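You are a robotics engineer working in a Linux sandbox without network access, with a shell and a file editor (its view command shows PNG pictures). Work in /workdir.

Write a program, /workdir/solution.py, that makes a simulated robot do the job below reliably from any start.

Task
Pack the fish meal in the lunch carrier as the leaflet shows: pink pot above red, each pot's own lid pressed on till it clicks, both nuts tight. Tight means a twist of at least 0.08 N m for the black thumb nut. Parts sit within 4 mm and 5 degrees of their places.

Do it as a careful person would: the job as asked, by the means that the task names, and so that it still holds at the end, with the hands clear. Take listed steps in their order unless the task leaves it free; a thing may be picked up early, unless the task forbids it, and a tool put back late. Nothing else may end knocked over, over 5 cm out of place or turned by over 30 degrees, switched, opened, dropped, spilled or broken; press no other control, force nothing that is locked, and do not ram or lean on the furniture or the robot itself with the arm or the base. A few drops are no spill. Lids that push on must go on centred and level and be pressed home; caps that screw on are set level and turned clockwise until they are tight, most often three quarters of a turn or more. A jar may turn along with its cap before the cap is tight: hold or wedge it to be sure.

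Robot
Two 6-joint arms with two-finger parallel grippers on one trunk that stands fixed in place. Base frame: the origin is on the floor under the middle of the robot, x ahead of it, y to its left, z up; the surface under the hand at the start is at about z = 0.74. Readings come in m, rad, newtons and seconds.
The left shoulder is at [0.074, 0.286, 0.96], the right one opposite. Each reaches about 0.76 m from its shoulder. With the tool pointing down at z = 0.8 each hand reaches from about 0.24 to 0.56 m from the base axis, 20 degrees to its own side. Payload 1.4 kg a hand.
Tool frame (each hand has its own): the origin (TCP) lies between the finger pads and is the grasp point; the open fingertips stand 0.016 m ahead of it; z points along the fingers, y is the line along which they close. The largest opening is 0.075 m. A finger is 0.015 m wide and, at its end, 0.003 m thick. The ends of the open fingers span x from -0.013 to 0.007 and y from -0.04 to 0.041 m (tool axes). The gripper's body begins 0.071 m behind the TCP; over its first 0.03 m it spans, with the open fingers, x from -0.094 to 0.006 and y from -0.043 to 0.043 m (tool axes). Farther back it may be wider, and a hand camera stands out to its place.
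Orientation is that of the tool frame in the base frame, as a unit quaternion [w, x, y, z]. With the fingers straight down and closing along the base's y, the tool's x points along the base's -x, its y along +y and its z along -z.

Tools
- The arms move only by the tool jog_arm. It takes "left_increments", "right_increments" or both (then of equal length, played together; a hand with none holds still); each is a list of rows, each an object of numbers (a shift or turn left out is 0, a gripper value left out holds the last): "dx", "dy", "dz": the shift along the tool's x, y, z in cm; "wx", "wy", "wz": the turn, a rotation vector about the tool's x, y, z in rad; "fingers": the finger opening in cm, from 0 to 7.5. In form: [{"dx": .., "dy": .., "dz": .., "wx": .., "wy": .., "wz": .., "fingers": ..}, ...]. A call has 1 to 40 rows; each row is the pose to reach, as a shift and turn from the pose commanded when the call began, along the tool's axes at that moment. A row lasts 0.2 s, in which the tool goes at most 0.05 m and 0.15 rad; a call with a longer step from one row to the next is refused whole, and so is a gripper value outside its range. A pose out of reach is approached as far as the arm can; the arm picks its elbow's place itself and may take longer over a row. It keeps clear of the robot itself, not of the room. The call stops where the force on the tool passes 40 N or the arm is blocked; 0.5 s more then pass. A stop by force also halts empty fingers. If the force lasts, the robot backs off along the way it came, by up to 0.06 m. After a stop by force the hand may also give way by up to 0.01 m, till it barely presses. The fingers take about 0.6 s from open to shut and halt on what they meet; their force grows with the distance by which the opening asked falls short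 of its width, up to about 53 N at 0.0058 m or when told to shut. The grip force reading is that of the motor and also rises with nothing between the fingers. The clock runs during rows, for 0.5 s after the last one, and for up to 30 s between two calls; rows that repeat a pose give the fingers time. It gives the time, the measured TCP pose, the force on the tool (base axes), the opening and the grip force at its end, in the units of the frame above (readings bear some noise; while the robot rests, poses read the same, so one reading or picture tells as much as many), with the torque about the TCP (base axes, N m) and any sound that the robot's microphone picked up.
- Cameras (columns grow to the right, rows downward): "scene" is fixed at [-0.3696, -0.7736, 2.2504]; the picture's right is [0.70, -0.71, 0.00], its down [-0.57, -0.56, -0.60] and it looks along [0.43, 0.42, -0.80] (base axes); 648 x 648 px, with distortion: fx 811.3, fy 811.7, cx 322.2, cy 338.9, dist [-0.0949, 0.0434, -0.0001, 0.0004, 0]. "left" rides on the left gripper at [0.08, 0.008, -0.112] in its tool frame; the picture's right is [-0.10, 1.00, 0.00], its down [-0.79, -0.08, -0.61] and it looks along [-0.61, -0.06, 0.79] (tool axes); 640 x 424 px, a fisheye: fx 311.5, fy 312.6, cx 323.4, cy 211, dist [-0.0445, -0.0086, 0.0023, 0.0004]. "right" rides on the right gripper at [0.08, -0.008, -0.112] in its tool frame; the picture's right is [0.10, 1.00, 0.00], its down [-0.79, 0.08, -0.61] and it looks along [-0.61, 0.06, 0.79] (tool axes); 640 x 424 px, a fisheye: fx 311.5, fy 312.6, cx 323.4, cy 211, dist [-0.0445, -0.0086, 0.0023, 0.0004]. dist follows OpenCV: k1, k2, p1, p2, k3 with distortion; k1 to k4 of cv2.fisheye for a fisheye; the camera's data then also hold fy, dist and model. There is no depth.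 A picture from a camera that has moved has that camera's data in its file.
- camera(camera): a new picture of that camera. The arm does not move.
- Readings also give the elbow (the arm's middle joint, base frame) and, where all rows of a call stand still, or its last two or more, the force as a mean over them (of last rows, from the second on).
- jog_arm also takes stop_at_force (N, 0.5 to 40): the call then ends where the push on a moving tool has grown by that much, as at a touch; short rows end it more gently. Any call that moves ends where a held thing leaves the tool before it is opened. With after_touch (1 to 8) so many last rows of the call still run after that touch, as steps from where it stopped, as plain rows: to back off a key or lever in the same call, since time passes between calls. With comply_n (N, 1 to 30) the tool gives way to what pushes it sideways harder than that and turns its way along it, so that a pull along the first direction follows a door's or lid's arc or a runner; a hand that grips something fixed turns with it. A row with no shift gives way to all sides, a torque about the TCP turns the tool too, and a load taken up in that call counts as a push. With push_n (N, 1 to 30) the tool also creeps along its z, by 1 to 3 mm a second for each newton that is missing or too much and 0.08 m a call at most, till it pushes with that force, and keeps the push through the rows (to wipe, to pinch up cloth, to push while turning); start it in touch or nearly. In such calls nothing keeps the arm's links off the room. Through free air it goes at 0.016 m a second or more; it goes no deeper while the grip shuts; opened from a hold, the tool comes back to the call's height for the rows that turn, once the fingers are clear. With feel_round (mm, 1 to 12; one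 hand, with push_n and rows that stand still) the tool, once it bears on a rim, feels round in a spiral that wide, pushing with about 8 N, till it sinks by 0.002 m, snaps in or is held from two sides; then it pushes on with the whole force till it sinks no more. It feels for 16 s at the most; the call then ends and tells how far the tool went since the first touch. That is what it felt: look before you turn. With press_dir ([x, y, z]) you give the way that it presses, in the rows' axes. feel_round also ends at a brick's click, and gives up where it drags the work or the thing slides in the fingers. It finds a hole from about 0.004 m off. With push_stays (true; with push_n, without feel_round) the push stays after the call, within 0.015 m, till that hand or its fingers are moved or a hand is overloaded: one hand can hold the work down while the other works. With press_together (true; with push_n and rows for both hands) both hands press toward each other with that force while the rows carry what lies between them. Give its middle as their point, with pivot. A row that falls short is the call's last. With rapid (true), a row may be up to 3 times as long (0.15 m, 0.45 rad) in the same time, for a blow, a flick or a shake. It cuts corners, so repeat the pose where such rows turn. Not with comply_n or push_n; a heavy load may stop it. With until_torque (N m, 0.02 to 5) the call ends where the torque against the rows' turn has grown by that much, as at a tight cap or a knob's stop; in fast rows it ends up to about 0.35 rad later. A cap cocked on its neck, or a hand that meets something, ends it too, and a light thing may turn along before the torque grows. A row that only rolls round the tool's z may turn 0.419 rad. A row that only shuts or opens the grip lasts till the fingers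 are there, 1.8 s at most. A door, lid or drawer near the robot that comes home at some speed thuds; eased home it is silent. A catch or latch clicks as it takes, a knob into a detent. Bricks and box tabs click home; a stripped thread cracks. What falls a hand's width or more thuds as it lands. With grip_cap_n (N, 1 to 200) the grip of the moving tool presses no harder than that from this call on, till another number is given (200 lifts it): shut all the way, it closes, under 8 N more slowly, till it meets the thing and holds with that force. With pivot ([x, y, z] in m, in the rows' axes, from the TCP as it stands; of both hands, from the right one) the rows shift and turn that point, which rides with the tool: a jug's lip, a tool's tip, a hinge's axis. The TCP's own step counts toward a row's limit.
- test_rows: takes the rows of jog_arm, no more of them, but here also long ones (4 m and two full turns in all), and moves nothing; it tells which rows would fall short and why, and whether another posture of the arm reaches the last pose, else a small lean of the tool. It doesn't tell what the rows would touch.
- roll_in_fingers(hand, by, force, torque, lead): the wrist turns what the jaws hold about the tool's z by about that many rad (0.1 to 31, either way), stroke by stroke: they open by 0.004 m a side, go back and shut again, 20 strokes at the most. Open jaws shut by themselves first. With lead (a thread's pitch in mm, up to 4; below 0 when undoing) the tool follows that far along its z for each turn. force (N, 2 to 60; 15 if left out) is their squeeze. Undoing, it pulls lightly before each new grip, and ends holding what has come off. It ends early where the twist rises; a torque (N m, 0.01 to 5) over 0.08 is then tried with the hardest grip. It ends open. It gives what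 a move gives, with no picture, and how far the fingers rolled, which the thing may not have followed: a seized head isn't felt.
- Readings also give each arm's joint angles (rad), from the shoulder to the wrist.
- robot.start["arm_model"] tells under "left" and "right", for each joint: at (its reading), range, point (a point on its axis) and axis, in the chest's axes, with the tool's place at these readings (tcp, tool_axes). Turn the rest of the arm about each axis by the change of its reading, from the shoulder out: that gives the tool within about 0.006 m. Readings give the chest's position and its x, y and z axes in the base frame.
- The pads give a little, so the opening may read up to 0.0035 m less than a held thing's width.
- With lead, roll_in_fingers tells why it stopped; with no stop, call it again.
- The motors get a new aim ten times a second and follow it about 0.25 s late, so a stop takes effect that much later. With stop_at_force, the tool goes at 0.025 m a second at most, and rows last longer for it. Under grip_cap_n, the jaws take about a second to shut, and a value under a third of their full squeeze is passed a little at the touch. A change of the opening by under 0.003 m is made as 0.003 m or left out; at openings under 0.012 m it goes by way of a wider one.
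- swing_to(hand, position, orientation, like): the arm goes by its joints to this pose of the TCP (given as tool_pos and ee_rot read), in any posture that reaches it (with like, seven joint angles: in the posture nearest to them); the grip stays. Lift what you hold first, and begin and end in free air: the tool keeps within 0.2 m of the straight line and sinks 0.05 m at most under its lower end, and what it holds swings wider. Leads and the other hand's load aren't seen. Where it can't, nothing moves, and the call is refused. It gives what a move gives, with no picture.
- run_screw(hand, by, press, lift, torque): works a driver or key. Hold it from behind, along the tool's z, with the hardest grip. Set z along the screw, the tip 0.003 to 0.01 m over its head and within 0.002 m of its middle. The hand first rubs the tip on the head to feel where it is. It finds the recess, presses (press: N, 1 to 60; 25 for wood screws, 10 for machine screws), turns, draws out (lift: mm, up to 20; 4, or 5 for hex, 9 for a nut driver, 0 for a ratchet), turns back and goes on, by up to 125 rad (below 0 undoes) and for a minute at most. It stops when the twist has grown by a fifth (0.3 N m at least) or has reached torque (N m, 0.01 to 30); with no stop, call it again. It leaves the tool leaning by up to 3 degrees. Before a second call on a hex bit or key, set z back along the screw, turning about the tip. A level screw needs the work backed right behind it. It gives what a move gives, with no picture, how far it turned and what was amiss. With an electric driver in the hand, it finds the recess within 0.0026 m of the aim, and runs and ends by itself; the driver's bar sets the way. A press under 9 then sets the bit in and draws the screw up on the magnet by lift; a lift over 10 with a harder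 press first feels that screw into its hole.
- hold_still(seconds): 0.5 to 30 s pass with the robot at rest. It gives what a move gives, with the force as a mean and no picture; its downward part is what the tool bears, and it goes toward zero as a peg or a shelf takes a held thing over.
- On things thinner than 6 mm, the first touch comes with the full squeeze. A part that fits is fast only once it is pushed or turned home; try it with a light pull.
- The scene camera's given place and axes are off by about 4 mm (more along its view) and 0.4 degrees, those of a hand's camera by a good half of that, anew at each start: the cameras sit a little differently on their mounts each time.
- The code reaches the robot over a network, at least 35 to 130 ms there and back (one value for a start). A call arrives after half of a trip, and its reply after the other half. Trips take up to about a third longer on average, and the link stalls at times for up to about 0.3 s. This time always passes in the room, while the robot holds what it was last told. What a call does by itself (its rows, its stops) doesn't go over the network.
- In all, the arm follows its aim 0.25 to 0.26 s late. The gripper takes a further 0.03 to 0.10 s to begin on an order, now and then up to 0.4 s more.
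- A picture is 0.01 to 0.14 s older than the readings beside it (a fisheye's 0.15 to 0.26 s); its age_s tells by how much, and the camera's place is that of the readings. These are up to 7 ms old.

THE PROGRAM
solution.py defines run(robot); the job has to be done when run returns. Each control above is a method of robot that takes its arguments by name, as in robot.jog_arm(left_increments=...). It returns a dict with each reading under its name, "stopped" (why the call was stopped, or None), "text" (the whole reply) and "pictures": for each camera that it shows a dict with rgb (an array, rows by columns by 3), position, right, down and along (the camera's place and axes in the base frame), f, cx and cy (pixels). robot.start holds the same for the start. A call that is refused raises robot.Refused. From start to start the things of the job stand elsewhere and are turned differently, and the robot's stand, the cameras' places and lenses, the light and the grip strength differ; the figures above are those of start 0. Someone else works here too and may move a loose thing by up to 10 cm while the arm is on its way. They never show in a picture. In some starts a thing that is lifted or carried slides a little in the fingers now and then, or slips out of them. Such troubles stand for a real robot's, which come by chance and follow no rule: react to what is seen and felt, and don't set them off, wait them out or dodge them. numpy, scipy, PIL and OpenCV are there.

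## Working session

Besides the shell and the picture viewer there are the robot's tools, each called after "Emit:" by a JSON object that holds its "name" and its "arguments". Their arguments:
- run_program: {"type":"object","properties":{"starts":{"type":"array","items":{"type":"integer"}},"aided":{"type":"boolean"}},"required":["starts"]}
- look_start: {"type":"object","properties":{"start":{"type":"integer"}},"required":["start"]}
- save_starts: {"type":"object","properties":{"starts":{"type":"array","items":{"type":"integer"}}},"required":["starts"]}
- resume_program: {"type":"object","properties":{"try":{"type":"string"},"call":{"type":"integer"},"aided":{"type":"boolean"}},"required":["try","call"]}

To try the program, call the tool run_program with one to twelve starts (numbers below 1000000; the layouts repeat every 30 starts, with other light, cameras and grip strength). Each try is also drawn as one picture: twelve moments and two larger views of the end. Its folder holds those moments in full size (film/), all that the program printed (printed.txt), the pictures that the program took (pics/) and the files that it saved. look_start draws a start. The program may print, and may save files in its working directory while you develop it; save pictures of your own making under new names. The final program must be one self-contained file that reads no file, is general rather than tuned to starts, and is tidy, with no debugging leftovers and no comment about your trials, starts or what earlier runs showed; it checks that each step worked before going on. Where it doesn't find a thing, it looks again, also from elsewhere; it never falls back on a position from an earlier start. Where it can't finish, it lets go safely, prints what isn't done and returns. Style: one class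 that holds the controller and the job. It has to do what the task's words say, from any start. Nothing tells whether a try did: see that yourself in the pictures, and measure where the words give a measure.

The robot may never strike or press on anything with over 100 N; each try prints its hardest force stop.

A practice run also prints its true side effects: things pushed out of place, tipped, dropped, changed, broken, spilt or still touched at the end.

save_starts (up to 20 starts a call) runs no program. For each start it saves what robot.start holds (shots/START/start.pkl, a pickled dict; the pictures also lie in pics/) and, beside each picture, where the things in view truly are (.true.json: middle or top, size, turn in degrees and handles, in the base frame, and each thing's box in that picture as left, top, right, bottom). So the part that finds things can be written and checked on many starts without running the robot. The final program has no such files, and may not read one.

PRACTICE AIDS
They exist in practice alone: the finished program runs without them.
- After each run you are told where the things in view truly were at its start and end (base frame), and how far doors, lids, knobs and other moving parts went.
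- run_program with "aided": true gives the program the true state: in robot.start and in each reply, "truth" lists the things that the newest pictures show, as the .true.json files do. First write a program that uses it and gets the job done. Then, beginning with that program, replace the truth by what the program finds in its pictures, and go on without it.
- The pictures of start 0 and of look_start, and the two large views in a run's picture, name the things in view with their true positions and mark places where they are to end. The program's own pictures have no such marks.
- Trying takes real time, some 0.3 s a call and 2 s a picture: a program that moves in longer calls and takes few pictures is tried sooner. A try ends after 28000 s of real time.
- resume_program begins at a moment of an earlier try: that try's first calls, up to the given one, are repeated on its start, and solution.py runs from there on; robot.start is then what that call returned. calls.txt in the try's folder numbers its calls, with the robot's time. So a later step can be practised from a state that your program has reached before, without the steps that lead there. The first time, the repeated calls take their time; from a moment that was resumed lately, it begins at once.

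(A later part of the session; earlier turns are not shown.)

```bash
cd /workdir && ls && wc -l parts/*.py && cat parts/f_job.py
```

```text
__pycache__
align.py
ba.py
base.py
build.sh
caltest.py
devrun.py
dv.py
ed.py
exp.py
exp2.py
exp3.py
exp4.py
fitkin.py
fitkin2.py
fitkin3.py
fric.py
geo.py
geo2.py
kin.py
lv.sh
mock.py
mont.py
packer.py
parts
pics
plot.py
pose0.py
rp.py
runs
shots
solution.py
start0
t1.py
t10.py
t11.py
t12.py
t13.py
t14.py
t15.py
t16.py
t17.py
t18.py
t19.py
t2.py
t20.py
t21.py
t22.py
t23.py
t24.py
t25.py
t26.py
t27.py
t28.py
t29.py
t3.py
t30.py
t31.py
t32.py
t33.py
t34.py
t35.py
t36.py
t37.py
t38.py
t39.py
t4.py
t40.py
t41.py
t42.py
t43.py
t44.py
t45.py
t46.py
t47.py
t48.py
t49.py
t5.py
t50.py
t51.py
t52.py
t53.py
t54.py
t55.py
t56.py
t57.py
t58.py
t59.py
t6.py
t60.py
t61.py
t62.py
t63.py
t64.py
t65.py
t66.py
t67.py
t68.py
t69.py
t7.py
t70.py
t71.py
t72.py
t73.py
t74.py
t8.py
t9.py
tmp
vis.py
  164 parts/a_geo.py
  116 parts/b_shapes.py
  248 parts/c_vision.py
  278 parts/d_find.py
  202 parts/e_reach.py
  714 parts/f_job.py
 1722 total


# ---------------------------------------------------------------- the controller and the job

WORKTOP = (0.17, 0.82, -0.62, 0.62)
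# For the left hand, mirrored for the right: x, y, z, and heading, pitch and lean in degrees.
LOOKOUTS = ((0.32, 0.32, 0.98, 0, 0, 0), (0.29, 0.33, 0.95, -80, 5, 10), (0.42, 0.38, 0.92, -55, 25, 0),
            (0.42, 0.33, 0.93, 5, 18, 0), (0.36, 0.32, 0.89, -20, 38, 0), (0.34, 0.22, 0.98, 65, 8, -12),
            (0.33, 0.13, 1.0, 5, 14, 10), (0.33, 0.15, 0.99, -45, 15, -10))
# Where the idle hand watches from, measured from the carrier; the second place shows both rods' ends.
WATCH, ROD_WATCH = (-0.06, 0.265, 0.985, -20, 13, 0), (0.1, 0.21, 0.95, -62, 20, 0)
CARRIER_X, CARRIER_YAW = 0.34, -47 * DEG
FIRST_TIER, HANDLE_LEVEL, LOOSE_NUT, TIGHT_NUT, THREAD = 0.008, 0.167, 0.178, 0.172, 0.001
TIGHT_TWIST = 0.17
AWKWARD = 4.5
ATTEMPTS = 7


def lookout(arm, row):
    x, y, z, heading, pitch, lean = row
    side = SIDE[arm.hand]
    return shift(x, side * y, z) @ pointing(side * heading * DEG, pitch * DEG, side * lean * DEG)


class LunchPacker:
    """Drives both arms and packs the carrier. A step that goes wrong raises RuntimeError and is tried again."""

    def __init__(self, robot):
        self.robot = robot
        self.troubles = (RuntimeError, robot.Refused)
        self.arms = {hand: SimpleNamespace(hand=hand, fix=np.zeros(15), mount=camera_mount(hand), trim=np.zeros(6),
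                                           load=(0.0, PAD), held=None, grasp=None) for hand in SIDE}
        self.things, self.stack, self.trays, self.clicked = [], [], [], False
        self.undone = [name_of(*part) for part in PARTS]
        self.note(robot.start)
        for arm in self.arms.values():
            arm.sent, arm.aim, self.active = arm.q, self.tool(arm), arm

    # -------- the arms

    def note(self, reading):
        for hand, arm in self.arms.items():
            axes = Rotation.from_quat(np.roll(reading[f"{hand}_ee_rot"], -1)).as_matrix()
            q = backward(hand, pose_of(reading[f"{hand}_tool_pos"], axes))
            arm.q = np.delete(reading[f"{hand}_joint angles"], 2) if q is None else q
            arm.width = reading[f"{hand}_gripper_width"]

    def call(self, control, **arguments):
        reply = getattr(self.robot, control)(**arguments)
        self.clicked |= any(sound in reply["text"] for sound in ("snap", "click"))
        if "left_tool_pos" in reply:
            self.note(reply)
        return reply

    def other(self, arm):
        return self.arms["left" if arm.hand == "right" else "right"]

    def tool(self, arm):
        return placed(arm, arm.q)

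    def take_over(self, arm):
        """Commands the pose that the arm is in, so that later rows start from a known command."""
        arm.sent, arm.aim, arm.trim = arm.q, self.tool(arm), np.zeros(6)
        pose = forward(arm.hand, arm.sent)[0]
        self.call("swing_to", hand=arm.hand, position=pose[:3, 3].tolist(),
                  orientation=np.roll(Rotation.from_matrix(pose[:3, :3]).as_quat(), 1).tolist())

    def command(self, arm, pose):
        """The joint command under which the soft joints come to a pose and bear the arm's load there."""
        q = angles_for(arm, pose)
        if q is None:
            raise RuntimeError("a pose is out of reach")
        tool, twists = forward(arm.hand, q)
        force = arm.load[0] * UP
        return q + arm.trim + twists.T @ np.r_[force, np.cross(apply(tool, arm.load[1]), force)] / JOINT_STIFFNESS

    def rows(self, arm, commands, **fingers):
        """Joint commands as the arguments of jog_arm."""
        origin = inverse(forward(arm.hand, arm.sent)[0])
        steps = [origin @ forward(arm.hand, q)[0] for q in commands]
        names, rows, last = ("dx", "dy", "dz", "wx", "wy", "wz"), [], np.zeros(3)
        for step in steps:
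            spin = rotvec(step)
            last = spin * (1 - 2 * np.pi / np.linalg.norm(spin)) if spin @ last < -np.pi else spin
            rows.append(dict(zip(names, np.r_[100 * step[:3, 3], last].tolist()), **fingers))
        return {f"{arm.hand}_increments": rows}

    def play(self, arm, commands, fingers=None, **options):
        reply = self.call("jog_arm", **self.rows(arm, commands, **fingers or {}), **options)
        arm.sent = commands[-1]
        if reply["stopped"] or "out of reach" in reply["text"]:
            raise RuntimeError(reply["stopped"] or "the arm fell short of a pose")

    def move(self, arm, *poses, step=0.03):
        """Goes through poses on straight lines."""
        way, commands = [arm.aim], [arm.sent]
        for pose in poses:
            way += between(way[-1], pose, step)
        for q in [self.command(arm, pose) for pose in way[1:]]:
            count = len(between(forward(arm.hand, commands[-1])[0], forward(arm.hand, q)[0], 0.034))
            commands.extend(np.linspace(commands[-1], q, count + 1)[1:])
        arm.aim = way[-1]
        for first in range(1, len(commands), 20):
            self.play(arm, commands[first:first + 20])

    def set_fingers(self, arm, opening, squeeze=200):
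        self.play(arm, [arm.sent] * 2, {"fingers": 100 * opening}, grip_cap_n=squeeze)

    def correct(self, arm, pose):
        """Trims the command by part of what the joints lack to a pose."""
        q = angles_for(arm, pose)
        if q is not None:
            arm.trim = np.clip(arm.trim + 0.6 * (q - arm.q), -0.04, 0.04)

    def home_in(self, arm, pose, tolerance=0.8 * MM):
        """Goes to a pose and trims until the readings agree with it. Gives the distance that is left."""
        for allowance in (1, 1, 1, 1.2, 1.5, 2, 3, np.inf):
            self.move(arm, pose, step=0.015)
            error = self.tool(arm)[:3, 3] - pose[:3, 3]
            twist = np.linalg.norm(rotvec(self.tool(arm) @ inverse(pose)))
            if max(np.linalg.norm(error * (1, 1, 0.5)), twist / 12) < allowance * tolerance:
                return np.linalg.norm(error)
            self.correct(arm, pose)

    def steer(self, arm, goal, step):
        """Goes up or down in short moves, keeping to the line. Tells whether nothing held the hand back."""
        for pose in between(arm.aim, goal, step):
            self.move(arm, pose)
            lag = self.tool(arm)[2, 3] - pose[2, 3]
            if lag > 0.011:
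                return False
            self.correct(arm, shift(z=lag) @ pose)
        return True

    def route(self, arm, start, goal, held, grasp):
        """A way from pose to pose: up, over everything and down. A load stays low, yet higher than the loose
        parts are tall, wherever they may have got to."""
        points, floor = hand_points(arm.width)[::3], 0.80
        height = min(max(start[2, 3], goal[2, 3]), 0.97)
        if held:
            points, height = np.r_[points, apply(grasp, foot_points(held))], min(start[2, 3], goal[2, 3])
            heights = [thing.shape.height for thing in self.loose() if thing is not held]
            tallest = 0 if held.kind == "frame" else max(heights + [SHAPES["nut"].height])
            floor = min(floor, TRAY + tallest + 0.014)
        drums = drums_of([thing for thing in self.things if thing is not held])
        way = [within_reach(arm, pose) for pose in arc(arm, start, goal, height)]
        for _ in range(2):
            rises = [max(headroom(apply(pose, points), drums, floor), 0) for pose in way]
            way = [within_reach(arm, shift(z=max(rises[max(i - 1, 0):i + 2])) @ pose) for i, pose in enumerate(way)]
        first, last = (max(pair, key=lambda pose: pose[2, 3]) for pair in ((start, way[0]), (goal, way[-1])))
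        return [first, first, *way[1:-1], last, last, goal, goal]

    def travel(self, arm, goal):
        self.move(arm, *self.route(arm, arm.aim, goal, arm.held, arm.grasp))

    def reachable(self, arm, thing, plan):
        """Asks the robot whether the arm gets to a part and on to its seat, past the trunk and the other arm."""
        try:
            commands = []
            for way in (self.route(arm, arm.aim, plan.pose, None, None),
                        self.route(arm, plan.pose, plan.end, thing, inverse(plan.grip))):
                steps = [self.command(arm, pose) for a, b in zip(way, way[1:]) for pose in between(a, b, 0.02)]
                commands += steps[::len(steps) // 18 + 1] + steps[-1:]
            return "every row is in reach" in self.call("test_rows", **self.rows(arm, commands))["text"]
        except self.troubles:
            return False

    def stand_by(self, arm, watch=WATCH):
        """Takes a hand out of the other's way, to where its camera watches the carrier."""
        pose = lookout(arm, LOOKOUTS[0])
        if self.stack:
            pose = within_reach(arm, shift(*self.stack[0].pose[:2, 3]) @ lookout(arm, watch))
        if np.linalg.norm(pose - arm.aim) > 0.02:
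            arm.trim = np.zeros(6)
            self.travel(arm, pose)
            self.set_fingers(arm, 0.014)

    # -------- the eyes

    def shoot(self, arm):
        picture = self.call("camera", camera=arm.hand)["pictures"][arm.hand]
        return picture, arm.q, [(self.tool(each), each.width) for each in self.arms.values()]

    def view(self, arm, shot=None):
        picture, q, hands = shot or self.shoot(arm)
        view = new_view(picture, camera_pose(arm, q), hands)
        view.arm, view.q, view.play = arm, q, np.zeros(6)
        return view

    def survey(self, arm, variant):
        """Pictures of this hand's half of the table from all round; each variant looks from elsewhere."""
        shots = []
        self.travel(arm, lookout(arm, LOOKOUTS[0]))
        self.set_fingers(arm, 0.075)
        for row in LOOKOUTS:
            pose = lookout(arm, np.add(row, np.multiply(variant % 3, (0.01, 0.03, 0, 8, 0, 0))))
            self.travel(arm, within_reach(arm, pose))
            shots.append(self.shoot(arm))
        return shots

    def explore(self, attempt):
        """Calibrates both arms on their own pictures and finds the trays and all parts."""
        arms, views = list(self.arms.values()), []
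        for arm in arms:
            self.take_over(arm)
        for hand in SIDE:
            arm = self.use(hand)
            shots = self.survey(arm, attempt)
            arm.mount = mount_from_fingers(hand, [shot[0] for shot in shots], arm.width)
            views += [self.view(arm, shot) for shot in shots]
        pairs = matched_rays(views)
        calibrate(arms, views, [], pairs, np.maximum(0.04 * 0.7 ** np.arange(14), 0.0012))
        things, self.trays = detect(PARTS, views, WORKTOP, []), find_trays(views)
        if len(things) < len(PARTS) / 2:
            raise RuntimeError("the parts are not to be seen")
        offset = np.median([thing.pose[2, 3] - self.floor_at(thing.pose) for thing in things])
        for arm in arms:
            arm.fix[8] -= offset
        for view in views:
            view.pose = shift(z=-offset) @ view.pose
        for thing in things:
            thing.pose = upright([*thing.pose[:2, 3], self.floor_at(thing.pose)], yaw_of(thing.pose))
        calibrate(arms, views, things, pairs, [0.0012] * 5)
        things += detect(missing(things), views, WORKTOP, things)
        for arm in arms:
            arm.aim = placed(arm, arm.sent)
        self.things, self.trays = things, find_trays(views)
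        return things

    def floor_at(self, pose):
        return TRAY if depth_in(self.trays, pose) > 0 else TABLE

    def loose(self):
        return [thing for thing in self.things if not thing.seat]

    def in_carrier(self, thing):
        return bool(self.stack) and (bool(thing.seat) or apart(thing.pose, self.stack[0].pose) < 0.085)

    def restack(self):
        """Sets the packed parts back where their seats have them."""
        frame = self.stack[0]
        frame.pose = upright(frame.pose[:3, 3], yaw_of(frame.pose))
        for thing in self.stack[1:]:
            thing.pose = thing.seat.base.pose @ thing.seat.offset

    def look(self, arm, target=None):
        """Measures a target, what stands with it and what the hand holds. Tells how well the target shows."""
        views, group, held = [self.view(arm)], [], arm.held
        if target and self.in_carrier(target):
            views.append(self.view(self.other(arm)))
            self.restack()
            group = self.stack + [target] * (not target.seat)
        elif target:
            near = sorted(self.loose(), key=lambda thing: apart(thing.pose, target.pose))[:4]
            group = [t for t in near if t is not held and apart(t.pose, target.pose) < 0.13]
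        if held:
            if held.shape.round and tilt_of(arm.grip @ arm.grasp) < 3 * DEG:
                arm.grasp[:3, :3] = arm.grip[:3, :3].T
            held.pose = self.tool(arm) @ arm.grasp
        scenery = [thing for thing in self.things if thing not in group and thing is not held]
        locate(views, group, target, held, self.tool(arm), scenery)
        if held:
            if held.kind == "nut" and views[1:]:
                settle_distance(held, *views, self.things)
            arm.grasp = inverse(self.tool(arm)) @ held.pose
        return support(group if target and target.seat else [target or held], views, self.things)

    def confirm(self, arm, target):
        if self.look(arm, target) < FAINT:
            (self.stack[0] if target.seat else target).lost = True
            raise RuntimeError(f"the {target.name} is not where it was")

    def find_again(self, arm, variant):
        """Surveys one half of the table anew and finds what has moved or has not been seen yet."""
        views = [self.view(arm, shot) for shot in self.survey(arm, variant)]
        if self.stack and self.stack[0].lost:
            self.find_carrier(views)
        for thing in self.loose():
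            if not thing.lost and thing.pose[1, 3] * SIDE[arm.hand] > 0:
                near, others = nearest_views(views, thing.pose, 5), [t for t in self.things if t is not thing]
                refine([thing], near, others, spread(2, 2, 0.3, 1.5))
                thing.lost = support([thing], near, self.things) < SEEN
< truncated lines 401-534 >
...ts rod: it is low enough, and stays put when it is pulled aside."""
        if not seated(arm.held, seat, 4 * MM):
            return False
        rest, before = self.tool(arm), arm.held.pose - seat_pose(seat)
        lifted, aside = shift(z=0.004) @ rest, rest[:3, 1]
        self.move(arm, lifted, lifted, pose_of(0.009 * aside) @ lifted)
        self.confirm(arm, seat.base)
        self.move(arm, lifted, shift(z=-0.002) @ rest)
        return (arm.held.pose - seat_pose(seat) - before)[:3, 3] @ aside < 1.8 * MM

    def let_go(self, arm):
        """Stops bearing on a part that stands by itself, opens the fingers and lifts them clear of it."""
        thing, how = arm.held, HANDLING[arm.held.kind]
        arm.load = 0.0, PAD
        self.move(arm, shift(z=MM) @ self.tool(arm))
        thing.pose, arm.held = self.tool(arm) @ arm.grasp, None
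        self.set_fingers(arm, how.parting)
        self.steer(arm, shift(z=thing.shape.height - how.tips + 0.02) @ arm.aim, 0.008)
        return thing

    def free_seats(self, arm, thing):
        """Flat, empty places within easy reach."""
        spots, others = [], [other for other in self.things if other is not thing]
        for x, y in product(np.arange(0.32, 0.5, 0.015), SIDE[arm.hand] * np.arange(0.04, 0.55, 0.015)):
            pose = upright((x, y, self.floor_at(shift(x, y))), yaw_of(thing.pose))
            depth, reach = depth_in(self.trays, pose), apart(pose, pose_of(shoulder(arm.hand)))
            if depth > -0.08 and abs(depth) > thing.shape.radius + 0.02 and reach < 0.48:
                room = min(room_between(new_thing(thing.kind, pose), other) for other in others)
                if room > 0.015:
                    spots.append((apart(pose, thing.pose) / 10 - min(room, 0.04), pose))
        return [new_seat(None, pose) for _, pose in sorted(spots, key=lambda spot: spot[0])[:12:2]]

    def make_room(self, arm, thing, limit):
        """Moves a part to a better place, or first what stands in its way, if that costs less than a limit."""
        seats = self.free_seats(arm, thing)
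        plan = seats and self.plan(arm, thing, seats, self.things)
        alone = seats and self.plan(arm, thing, seats, self.stack)
        if alone and (not plan or plan.cost > max(alone.cost + 2, AWKWARD)):
            points = hand_points(HANDLING[thing.kind].opening)
            other = min((other for other in self.loose() if other is not thing),
                        key=lambda other: clearance(alone.pose, points, drums_of([other])))
            seats = self.free_seats(arm, other)
            clearing = seats and not other.moved and self.plan(arm, other, seats, self.things)
            if clearing and (not plan or clearing.cost < plan.cost):
                thing, plan = other, clearing
        if not plan or plan.cost > limit:
            return False
        self.pick(arm, thing, plan.grip)
        self.set_down(arm, plan.seat)
        thing.moved = True
        return True

    def recover(self, arm):
        """Frees a hand after a step went wrong: it puts back what it holds, or opens and rises."""
        thing = arm.held
        self.take_over(arm)
        if thing and self.holds(arm, thing):
            self.set_down(arm, new_seat(None, thing.home))
            return
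        if thing:
            thing.lost = True
        arm.held, arm.load = None, (0.0, PAD)
        self.set_fingers(arm, min(arm.width + 0.008, 0.075))
        if arm.aim[2, 3] < 0.96:
            self.move(arm, within_reach(arm, shift(z=0.04) @ arm.aim), step=0.015)

    def persist(self, step, *arguments):
        """Repeats a step until it gives a result."""
        for attempt in range(ATTEMPTS):
            try:
                result = step(attempt, *arguments)
                if result:
                    return result
            except self.troubles as trouble:
                print(f"Trying again: {trouble}")
                self.free_hand()
        raise RuntimeError("a step keeps going wrong")

    def free_hand(self):
        for _ in range(3):
            try:
                return self.recover(self.active)
            except self.troubles as trouble:
                print(f"While freeing the {self.active.hand} hand: {trouble}")
        raise RuntimeError(f"the {self.active.hand} hand can't be freed")

    def use(self, hand, watch=WATCH):
        """Gives the work to one hand while the other stands by."""
        arm = self.arms[hand]
        self.active = self.other(arm)
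        self.stand_by(self.active, watch)
        self.active = arm
        return arm

    def regain(self, hand, attempt, wanted=None):
        """Looks again, with this hand first, while a thing is lost or a wanted part has not been seen."""
        for side in sorted(SIDE, key=lambda side: side != hand):
            if wanted in missing(self.things) or any(thing.lost for thing in self.things):
                self.find_again(self.use(side), attempt)
        if self.stack and self.stack[0].lost:
            raise RuntimeError("the carrier is not to be found")

    def part(self, kind, colour, hand, attempt, seat=None):
        """The loose part of this sort that is nearest to the hand's shoulder. One that has left the fingers and
        is nowhere on the table is sought at its seat."""
        self.regain(hand, attempt, (kind, colour))
        thing = min((t for t in self.loose() if (t.kind, t.colour) == (kind, colour)), default=None,
                    key=lambda t: t.lost + apart(t.pose, pose_of(shoulder(hand))))
        if thing and thing.lost and seat:
            thing.pose, thing.lost = seat.base.pose @ seat.offset, False
        if not thing or thing.lost:
            raise RuntimeError(f"the {name_of(kind, colour)} is not to be found")
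        return thing

    # -------- the steps

    def stand_frame(self, attempt):
        """Stands the frame between the trays, where both hands reach over its rods."""
        frame = self.part("frame", None, "left", attempt)
        others = [thing for thing in self.things if thing is not frame]

        def crowding(spot):
            room = min(room_between(new_thing("frame", spot), other) for other in others)
            return (10 * max(depth_in(self.trays, spot) + 0.09, 0.025 - room, 0)
                    + apart(spot, shift(CARRIER_X)))

        spot = min((upright((CARRIER_X + x, y, TABLE), CARRIER_YAW)
                    for x, y in product((0, 0.02, 0.04), np.arange(-12, 13) * 0.01)), key=crowding)
        askew = abs(wrap(yaw_of(frame.pose) - CARRIER_YAW, np.pi))
        if apart(frame.pose, spot) < 0.02 and askew < (4 + 2 * attempt) * DEG:
            frame.seat = new_seat(None, frame.pose)
            self.stack.append(frame)
            return frame
        plans = [self.plan(arm, frame, [new_seat(None, spot)], self.things) for arm in self.arms.values()]
        if not any(plans):
            raise RuntimeError("no grip reaches the frame")
        plan = min(filter(None, plans), key=lambda plan: plan.cost)
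        arm = self.use(plan.hand)
        self.pick(arm, frame, plan.grip)
        self.set_down(arm, plan.seat)
        self.stand_by(arm)
        return None

    def fit_part(self, attempt, kind, colour, seat):
        hand = HANDLING[kind].hand
        thing = self.part(kind, colour, hand, attempt, seat)
        arm = self.use(hand, ROD_WATCH if seat.base.kind == "frame" else WATCH)
        plan = self.plan(arm, thing, [seat], self.things)
        if not plan or plan.cost > AWKWARD and not thing.moved:
            if self.make_room(arm, thing, plan.cost - 1 if plan else np.inf):
                return None
        if not plan:
            raise RuntimeError(f"no grip reaches the {thing.name}")
        self.pick(arm, thing, plan.grip)
        self.clicked = False
        self.insert(arm, plan.seat)
        self.let_go(arm)
        self.confirm(arm, thing)
        if not seated(thing, plan.seat):
            raise RuntimeError(f"the {thing.name} does not sit in its place")
        thing.seat = plan.seat
        self.stack.append(thing)
        return thing

    def press_lid(self, attempt, lid):
        """Presses on a lid's middle with the shut fingertips, ever harder, until it clicks. After two tries in
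        vain the lid is set on anew."""
        if attempt % 3 == 2 and not self.clicked:
            self.stack.remove(lid)
            seat, lid.seat = lid.seat, None
            self.persist(self.fit_part, lid.kind, lid.colour, seat)
        self.regain("right", attempt)
        arm = self.use("right")
        axes = (upright(UP, yaw_of(lid.pose)) @ arm.grip)[:3, :3]

        def over(gap):
            return pose_of(lid.pose[:3, 3] + (lid.shape.height + gap) * UP, axes) @ pose_of(-TIPS)

        if apart(arm.aim, lid.pose) > 0.03:
            self.travel(arm, over(0.02))
        self.move(arm, over(0.02))
        self.set_fingers(arm, 0)
        self.confirm(arm, lid)
        self.home_in(arm, over(0.004))
        self.steer(arm, over(-0.005), 0.003)
        for force in range(4, 35, 3):
            arm.load = -force, TIPS
            self.move(arm, arm.aim, arm.aim)
            if self.clicked:
                break
        arm.load = 0.0, PAD
        self.move(arm, over(0), over(0.02), step=0.01)
        return self.clicked

    def plan_strokes(self, nut):
        """The hand, its pitch and the headings of the easiest wide clockwise stroke round a nut."""
        points, options = hand_points(HANDLING["nut"].parting), []
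        drums = drums_of([thing for thing in self.things if thing is not nut])
        for arm, pitch in product(self.arms.values(), np.arange(0, 25, 6) * DEG):
            headings = azimuth_of(arm, nut.pose) + np.arange(120, -121, -15) * DEG
            costs = [strain(arm, turning_grip(nut, heading, pitch), 0.03, points, drums) for heading in headings]
            for first, last in combinations(range(len(headings)), 2):
                if 4 <= last - first <= 8:
                    cost = max(costs[first:last + 1]) + pitch / (12 * DEG) + 0.8 * (first - last)
                    options.append((cost, arm.hand, pitch, headings[first:last + 1]))
        cost, *strokes = min(options, key=lambda option: option[0])
        if cost == np.inf:
            raise RuntimeError("no hand gets round the nut")
        return strokes

    def tighten_nut(self, attempt, nut):
        """Spins a nut down its rod in wide strokes. Near the handle the fingers grip harder and turn in small
        steps. The wrist's lag behind its command is the twist: the nut is tight when, in two strokes, it has held
        the wrist back and the wrist has sprung on as the fingers opened."""
        self.regain("right", attempt)
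        hand, pitch, sweep = self.plan_strokes(nut)
        arm, opening = self.use(hand), HANDLING["nut"].parting
        sink = THREAD * (sweep[0] - sweep[-1]) / (2 * np.pi)

        def swing(headings, height=0.0):
            self.move(arm, *[turning_grip(nut, heading, pitch, height) for heading in headings])
            return arm.sent - arm.q

        def twist():
            return SIDE[hand] * JOINT_STIFFNESS[5] * (arm.trim + friction - arm.sent + arm.q)[5]

        self.travel(arm, turning_grip(nut, sweep[0], pitch, 0.03))
        self.set_fingers(arm, opening)
        self.confirm(arm, nut)
        self.home_in(arm, turning_grip(nut, sweep[0], pitch, 0.016), MM)
        self.steer(arm, turning_grip(nut, sweep[0], pitch), 0.005)
        # Strokes with open fingers tell the lag that the joints' own friction makes.
        forth, back = np.mean([(swing(sweep), swing(sweep[::-1])) for _ in range(3)], axis=0)
        arm.trim, friction, stalls = (forth + back) / 2, (forth - back) / 2, 0
        for stroke, level in enumerate(np.arange(nut.seat.offset[2, 3] - sink, TIGHT_NUT - 2 * THREAD, -sink)):
            near, twists = level < TIGHT_NUT + THREAD / 5, [0.0]
            if near or stroke % 3 == 0:
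                self.confirm(arm, nut)
                swing(sweep[:1])
            self.set_fingers(arm, 0, 30 if near else 16)
            if not self.holds(arm, nut):
                raise RuntimeError("the fingers missed the nut")
            for stage in np.arange(sweep[0] - 5 * DEG, sweep[-1] - DEG, -5 * DEG)[:, None] if near else [sweep]:
                swing(stage, -0.002 * (stroke < 3))
                twists.append(twist())
                if min(twists[-2:]) > TIGHT_TWIST:
                    break
            self.set_fingers(arm, opening)
            stalls += min(twists[-2:]) > TIGHT_TWIST and twists[-1] - twist() > 0.1
            if stalls == 2:
                self.steer(arm, shift(z=0.03) @ arm.aim, 0.008)
                return True
            nut.seat.offset[2, 3] = max(level, TIGHT_NUT)
            nut.pose[2, 3] = seat_pose(nut.seat)[2, 3]
            arm.trim = arm.trim + (0.7 if near else 0.4) * (swing(sweep[::-1]) + friction - arm.trim)
        raise RuntimeError("the nut does not get tight")

    def add(self, kind, colour, seat, fasten=None):
        thing = self.persist(self.fit_part, kind, colour, seat)
        if fasten:
            self.persist(fasten, thing)
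        self.undone.remove(thing.name)
        return thing

    def pack(self):
        """The leaflet's steps, in its order."""
        frame = self.persist(self.stand_frame)
        self.undone.remove("frame")
        self.add("rice tier", None, rod_seat(frame, FIRST_TIER))
        # Each pair of pots is laid out from here, so the second stands over the first: pink over red.
        corner = pose_of(shoulder("right"))
        for level, colours in ((1, ("yellow", "red")), (2, ("green", "pink"))):
            tier = self.add("cup tier", None, rod_seat(frame, FIRST_TIER + level * TIER_STEP))
            rings = [new_seat(tier, shift(0, y, NEST), 0.007) for y in (RING_Y, -RING_Y)]
            rings.sort(key=lambda ring: -apart(seat_pose(ring), corner))
            pots = [self.add("pot", colour, ring) for colour, ring in zip(colours, rings)]
            for pot in pots[::-1]:
                self.add("lid", pot.colour, new_seat(pot, shift(z=0.026), 0.006), self.press_lid)
        self.add("cover", None, new_seat(tier, shift(z=TIER_STEP), NEST))
        self.add("handle", None, rod_seat(frame, HANDLE_LEVEL))
        for x in (ROD_X, -ROD_X):
            self.add("nut", "black", rod_seat(frame, LOOSE_NUT, x), self.tighten_nut)

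    def work(self):
        try:
            self.persist(self.explore)
            self.pack()
        except self.troubles as trouble:
            print(f"Stopped: {trouble}")
        for arm in self.arms.values():
            try:
                self.travel(arm, lookout(arm, LOOKOUTS[0]))
            except self.troubles as trouble:
                print(f"The {arm.hand} hand stays where it is: {trouble}")
        print(f"Not done: {', '.join(self.undone)}" if self.undone else "The lunch carrier is packed.")


def run(robot):
    LunchPacker(robot).work()
```

```bash
cd /workdir && sed -n 255,400p parts/f_job.py
```

```text
            group = [t for t in near if t is not held and apart(t.pose, target.pose) < 0.13]
        if held:
            if held.shape.round and tilt_of(arm.grip @ arm.grasp) < 3 * DEG:
                arm.grasp[:3, :3] = arm.grip[:3, :3].T
            held.pose = self.tool(arm) @ arm.grasp
        scenery = [thing for thing in self.things if thing not in group and thing is not held]
        locate(views, group, target, held, self.tool(arm), scenery)
        if held:
            if held.kind == "nut" and views[1:]:
                settle_distance(held, *views, self.things)
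            arm.grasp = inverse(self.tool(arm)) @ held.pose
        return support(group if target and target.seat else [target or held], views, self.things)

    def confirm(self, arm, target):
        if self.look(arm, target) < FAINT:
            (self.stack[0] if target.seat else target).lost = True
            raise RuntimeError(f"the {target.name} is not where it was")

    def find_again(self, arm, variant):
        """Surveys one half of the table anew and finds what has moved or has not been seen yet."""
        views = [self.view(arm, shot) for shot in self.survey(arm, variant)]
        if self.stack and self.stack[0].lost:
            self.find_carrier(views)
        for thing in self.loose():
            if not thing.lost and thing.pose[1, 3] * SIDE[arm.hand] > 0:
                near, others = nearest_views(views, thing.pose, 5), [t for t in self.things if t is not thing]
                refine([thing], near, others, spread(2, 2, 0.3, 1.5))
                thing.lost = support([thing], near, self.things) < SEEN
        known = [thing for thing in self.things if thing.seat or not thing.lost]
        for found in detect(missing(known), views, WORKTOP, known):
            thing = next((t for t in self.loose() if t.lost and t.name == found.name), None)
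            if thing:
                thing.pose, thing.lost = found.pose, False
            else:
                self.things.append(found)

    def find_carrier(self, views):
        frame = self.stack[0]
        top = [thing for thing in self.stack if thing.shape.radius > 0.05][-1]
        (x, y), yaw, guesses = frame.pose[:2, 3], yaw_of(frame.pose), []
        for pose in candidates(top.kind, views, (x - 0.13, x + 0.13, y - 0.13, y + 0.13), top.pose[2, 3])[:4]:
            frame.pose, near = upright([*pose[:2, 3], TABLE]), nearest_views(views, pose, 5)
            turn_to_fit(frame, near)
            frame.pose = upright(frame.pose[:3, 3], yaw + wrap(yaw_of(frame.pose) - yaw, np.pi))
            self.restack()
            refine(self.stack, near, self.loose(), spread(3, 2, 0.3, 2))
            guesses.append((support(self.stack, near, self.things), frame.pose))
        score, frame.pose = max(guesses, key=lambda guess: guess[0])
        frame.lost = score < SEEN
        self.restack()

    # -------- picking and placing

    def plan(self, arm, thing, seats, obstacles):
        """The best way for a hand to take a part to one of some seats, or None."""
        how, here = HANDLING[thing.kind], upright(thing.pose[:3, 3], yaw_of(thing.pose))
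        drums = np.r_[drums_of([t for t in obstacles if t is not thing]), rims_of(self.trays)]
        spins = [turn(2, angle * DEG) for angle in range(0, 360, 10 if thing.shape.round else 180)]
        taking, leaving = hand_points(how.opening, how.width), hand_points(how.parting)

        def rise(seat):
            return max(seat.mouth - how.entry, 0) + how.hover if seat.base else 0.02

        options, best = [], np.inf
        for price, grip in sorted(grips_of(thing.kind, bool(seats[0].base)), key=lambda entry: entry[0]):
            if price > best + 1:
                break
            takes = [(strain(arm, here @ spin @ grip, 0.04, taking, drums), spin) for spin in spins]
            takes = [(cost + 2.5 * sum(alike(here @ spin @ grip, pose) for pose in thing.tried), spin)
                     for cost, spin in takes if cost < np.inf]
            if not takes:
                continue
            leaves = [(strain(arm, seat_pose(seat) @ spin @ grip, rise(seat), leaving, drums), spin, seat)
                      for seat in seats for spin in spins]
            rest, end, seat = min(leaves, key=lambda leave: leave[0])
            for first, spin in takes * bool(rest < np.inf):
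                best = min(best, price + first + rest)
                options.append(SimpleNamespace(
                    cost=price + first + rest, hand=arm.hand, grip=spin @ grip, pose=here @ spin @ grip,
                    end=shift(z=rise(seat)) @ seat_pose(seat) @ end @ grip,
                    seat=new_seat(seat.base, seat.offset @ end @ inverse(spin), seat.mouth)))
        options.sort(key=lambda option: option.cost)
        return next((option for option in options[:25] if self.reachable(arm, thing, option)), None)

    def holds(self, arm, thing):
        return arm.width > MM and abs(arm.width - HANDLING[thing.kind].width) < 3.5 * MM

    def pick(self, arm, thing, grip):
        how = HANDLING[thing.kind]
        depth = thing.shape.height - how.tips

        def above(height):
            return upright(thing.pose[:3, 3] + height * UP, yaw_of(thing.pose)) @ grip

        arm.trim = np.zeros(6)
        thing.tried.append(above(0))
        self.travel(arm, within_reach(arm, above(depth + 0.04)))
        self.set_fingers(arm, how.opening)
        self.confirm(arm, thing)
        self.home_in(arm, above(depth + 0.008), 1.5 * MM)
        self.confirm(arm, thing)
        if not self.steer(arm, above(0), 0.006) or self.home_in(arm, above(0), MM) > 4 * MM:
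            raise RuntimeError(f"the fingers don't get down round the {thing.name}")
        pose = thing.pose
        if self.look(arm, thing) < FAINT:
            thing.pose = pose
        self.set_fingers(arm, 0, how.squeeze)
        if not self.holds(arm, thing):
            raise RuntimeError(f"the fingers missed the {thing.name}")
        arm.held, arm.grip, arm.grasp = thing, grip, inverse(self.tool(arm)) @ thing.pose
        if not self.in_carrier(thing):
            thing.home = upright(thing.pose[:3, 3], yaw_of(thing.pose))
        arm.load = thing.shape.weight, arm.grasp[:3, 3]
        self.move(arm, shift(z=0.02) @ arm.aim, shift(z=0.02) @ arm.aim, step=0.008)
        if not self.holds(arm, thing) or self.look(arm) < FAINT:
            raise RuntimeError(f"the {thing.name} is not in the fingers as it should be")

    def over(self, arm, seat, height):
        """The tool's pose that has the held part at a height over its seat."""
        return shift(z=height) @ seat_pose(seat) @ inverse(arm.grasp)

    def set_down(self, arm, seat):
        self.travel(arm, self.over(arm, seat, 0.02))
        self.look(arm)
        self.home_in(arm, self.over(arm, seat, 0.01), 1.5 * MM)
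        self.steer(arm, self.over(arm, seat, -0.009), 0.004)
        thing = self.let_go(arm)
        thing.pose = upright([*thing.pose[:2, 3], seat.offset[2, 3]], yaw_of(thing.pose))
        self.confirm(arm, thing)

    def insert(self, arm, seat):
        """Lines the held part up over its seat by sight, lowers it and sees that it went in. Further tries aim
        nearer and farther, as the camera is least sure of distance."""
        thing, how = arm.held, HANDLING[arm.held.kind]
        entry = seat.mouth - how.entry
        if self.in_carrier(thing):
            self.steer(arm, shift(z=entry + how.hover - height_over(thing, seat)) @ arm.aim, 0.01)
            self.look(arm)
        self.travel(arm, self.over(arm, seat, entry + how.hover))
        self.confirm(arm, seat.base)
        for farther in np.array([0, 0, -1.7, 1.7, -3.2, 3.2]) * MM:
            mark = shifted_seat(seat, farther * np.cross(arm.aim[:3, 1], UP))
            for gap in (0.012, 0.007, 0.004, 0.004, 0.004, 0.004):
                if side_miss(thing, mark) > 1.5 * MM:
                    self.home_in(arm, self.over(arm, mark, max(height_over(thing, mark), entry + gap)), MM)
                self.steer(arm, self.over(arm, mark, entry + gap), 0.01)
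```

```bash
cd /workdir && ls runs | grep 030; for s in 71 74 75; do echo == $s; cat runs/030_start$s/printed.txt; done; cat t59.py t62.py t63.py t64.py; diff tmp/parts_026/f_job.py parts/f_job.py;  diff tmp/parts_026/e_reach.py parts/e_reach.py
```

```text
030_start70
030_start71
030_start72
030_start73
030_start74
030_start75
030_start76
030_start77
030_start78
030_start83
== 71
Trying again: stopped in row 4 (right hand): the held thing left the tool; the commanded pose is now the measured one
Trying again: the yellow lid is not where it was
Trying again: the yellow lid is not where it was
Trying again: the yellow lid is not where it was
Trying again: the yellow lid is not where it was
Trying again: the yellow lid is not where it was
Trying again: the yellow lid is not where it was
Stopped: a step keeps going wrong
Not done: cup tier, cover, handle, green pot, pink pot, yellow lid, green lid, pink lid, black nut, black nut
== 74
Trying again: the yellow pot is not where it was
Trying again: the black nut does not go in
Trying again: the black nut does not go in
Trying again: the black nut does not go in
Trying again: the black nut does not go in
Trying again: the black nut does not go in
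Trying again: the black nut does not go in
Trying again: the black nut does not go in
Stopped: a step keeps going wrong
Not done: black nut
== 75
Trying again: stopped in row 1 (right hand): the force on the tool passed its limit at 40 N (the readings are from after the stop); the commanded pose is now the measured one
Trying again: the black nut does not sit in its place
Trying again: the black nut does not go in
Trying again: the black nut does not go in
Trying again: the black nut does not go in
Trying again: the black nut does not go in
Trying again: the black nut does not go in
Stopped: a step keeps going wrong
Not done: black nut, black nut
"""crops round a base point from an unlogged run: run first last x y z half(mm)"""
import sys,glob,json
from rp import *
run,a,b=sys.argv[1],int(sys.argv[2]),int(sys.argv[3]); p=np.array(sys.argv[4:7],float); half=float(sys.argv[7])*MM
F=sorted(glob.glob(f'runs/{run}/pics/*.png'),key=lambda f:int(f.split('/')[-1].split('_')[0]))[3:]
ims={'left':[],'right':[]}
for i in range(a,b+1):
    f=F[i-1]; d=json.load(open(f[:-3]+'json')); d['rgb']=cv2.imread(f)[...,::-1].copy()
    v=new_view(d,pose_of(d['position'],np.array([d['right'],d['down'],d['along']]).T),[])
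    u=to_pixels(v,p[None])[0]; h=half*v.focal[0]/np.linalg.norm(p-v.pose[:3,3])
    im=cv2.resize(cv2.getRectSubPix((255*(d['rgb'][...,::-1]/255)**.7).astype(np.uint8),(int(2*h),int(2*h)),tuple(map(float,u))),(240,240),interpolation=cv2.INTER_CUBIC)
    cv2.putText(im,str(i),(3,14),0,.5,(0,255,255)); ims[f.split('_')[-1][:-4]].append(im)
show(*[row(x[i:i+5]) for x in ims.values() for i in range(0,len(x),5)])
import sys
for run in sys.argv[1:]:
    n=0; out=[]
    for l in [l.split() for l in open(f'runs/{run}/calls.txt')]:
        if l[-1]=='camera': n+=1
        if l[-1] in('swing_to','test_rows'): out.append('%s%s(p%d)'%(l[-1][0],l[0],n))
    print(run,' '.join(out),'end',l[0],n)
"""tool pose readings at the pictures of an unlogged run"""
import sys,glob,json
from rp import *
run,a,b=sys.argv[1],int(sys.argv[2]),int(sys.argv[3])
F=sorted(glob.glob(f'runs/{run}/pics/*.png'),key=lambda f:int(f.split('/')[-1].split('_')[0]))[3:]
for i in range(a,b+1):
    f=F[i-1]; d=json.load(open(f[:-3]+'json')); hand=f.split('_')[-1][:-4]
    T=pose_of(d['position'],np.array([d['right'],d['down'],d['along']]).T)@inverse(camera_mount(hand))
    print(i,hand,(T[:3,3]*1000).round(1),'pad',(apply(T,PAD)*1000).round(1),'z',T[:3,2].round(2),'y',T[:3,1].round(2), 'along',np.round(d['along'],2))
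"""for each planned part of unlogged runs: the hand's pitch at the pick and the number of looks until the next plan"""
import sys,glob,json
from rp import *
for run in sorted(sum([glob.glob(f'runs/{r}_start*') for r in sys.argv[1:]],[])):
    F=sorted(glob.glob(f'{run}/pics/*.png'),key=lambda f:int(f.split('/')[-1].split('_')[0]))[3:]
    P=[]
    for f in F:
        d=json.load(open(f[:-3]+'json')); hand=f.split('_')[-1][:-4]
        P.append((hand,pose_of(d['position'],np.array([d['right'],d['down'],d['along']]).T)@inverse(camera_mount(hand))))
    n=0; marks=[]
    for l in [l.split() for l in open(f'{run}/calls.txt')]:
        if l[-1]=='camera': n+=1
        if l[-1]=='test_rows' and n not in marks: marks.append(n)
    marks.append(n); out=[]
    for a,b in zip(marks,marks[1:]):
        if b-a<6: continue
        h,T=P[a+2]
        pitch=np.degrees(np.arcsin(T[2,0]*-1))
        # looks with the same pitch & over the carrier
        k=0
        for hh,U in P[a+4:b]:
            if hh==h:
                if abs(np.degrees(np.arcsin(-U[2,0]))-pitch)>9 or U[2,3]>.999: break
                k+=1
        out.append('%s%+d:%d'%(h[0],round(pitch),(b-a-4)//2))
    print(run[5:],' '.join(out))
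262a263,264
>             if held.kind == "nut" and views[1:]:
>                 settle_distance(held, *views, self.things)
317c319
<         for price, grip in sorted(grips_of(thing.kind), key=lambda entry: entry[0]):
---
>         for price, grip in sorted(grips_of(thing.kind, bool(seats[0].base)), key=lambda entry: entry[0]):
407c409
<             if seated(thing, seat, 5 * MM):
---
>             if self.on_rod(arm, seat) if thing.kind == "nut" else seated(thing, seat, 5 * MM):
411a414,424
> 
>     def on_rod(self, arm, seat):
>         """Tells whether the held nut is round its rod: it is low enough, and stays put when it is pulled aside."""
>         if not seated(arm.held, seat, 4 * MM):
>             return False
>         rest, before = self.tool(arm), arm.held.pose - seat_pose(seat)
>         lifted, aside = shift(z=0.004) @ rest, rest[:3, 1]
>         self.move(arm, lifted, lifted, pose_of(0.009 * aside) @ lifted)
>         self.confirm(arm, seat.base)
>         self.move(arm, lifted, shift(z=-0.002) @ rest)
>         return (arm.held.pose - seat_pose(seat) - before)[:3, 3] @ aside < 1.8 * MM
32c32
< def grips_of(kind):
---
> def grips_of(kind, packing):
40a41,43
>         if kind == "nut" and packing:
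>             # Seen from straight above, a nut that stands on a rod's end looks like one that is on the rod.
>             cost += max(3 * DEG - pitch, 0) / (2 * DEG)
```

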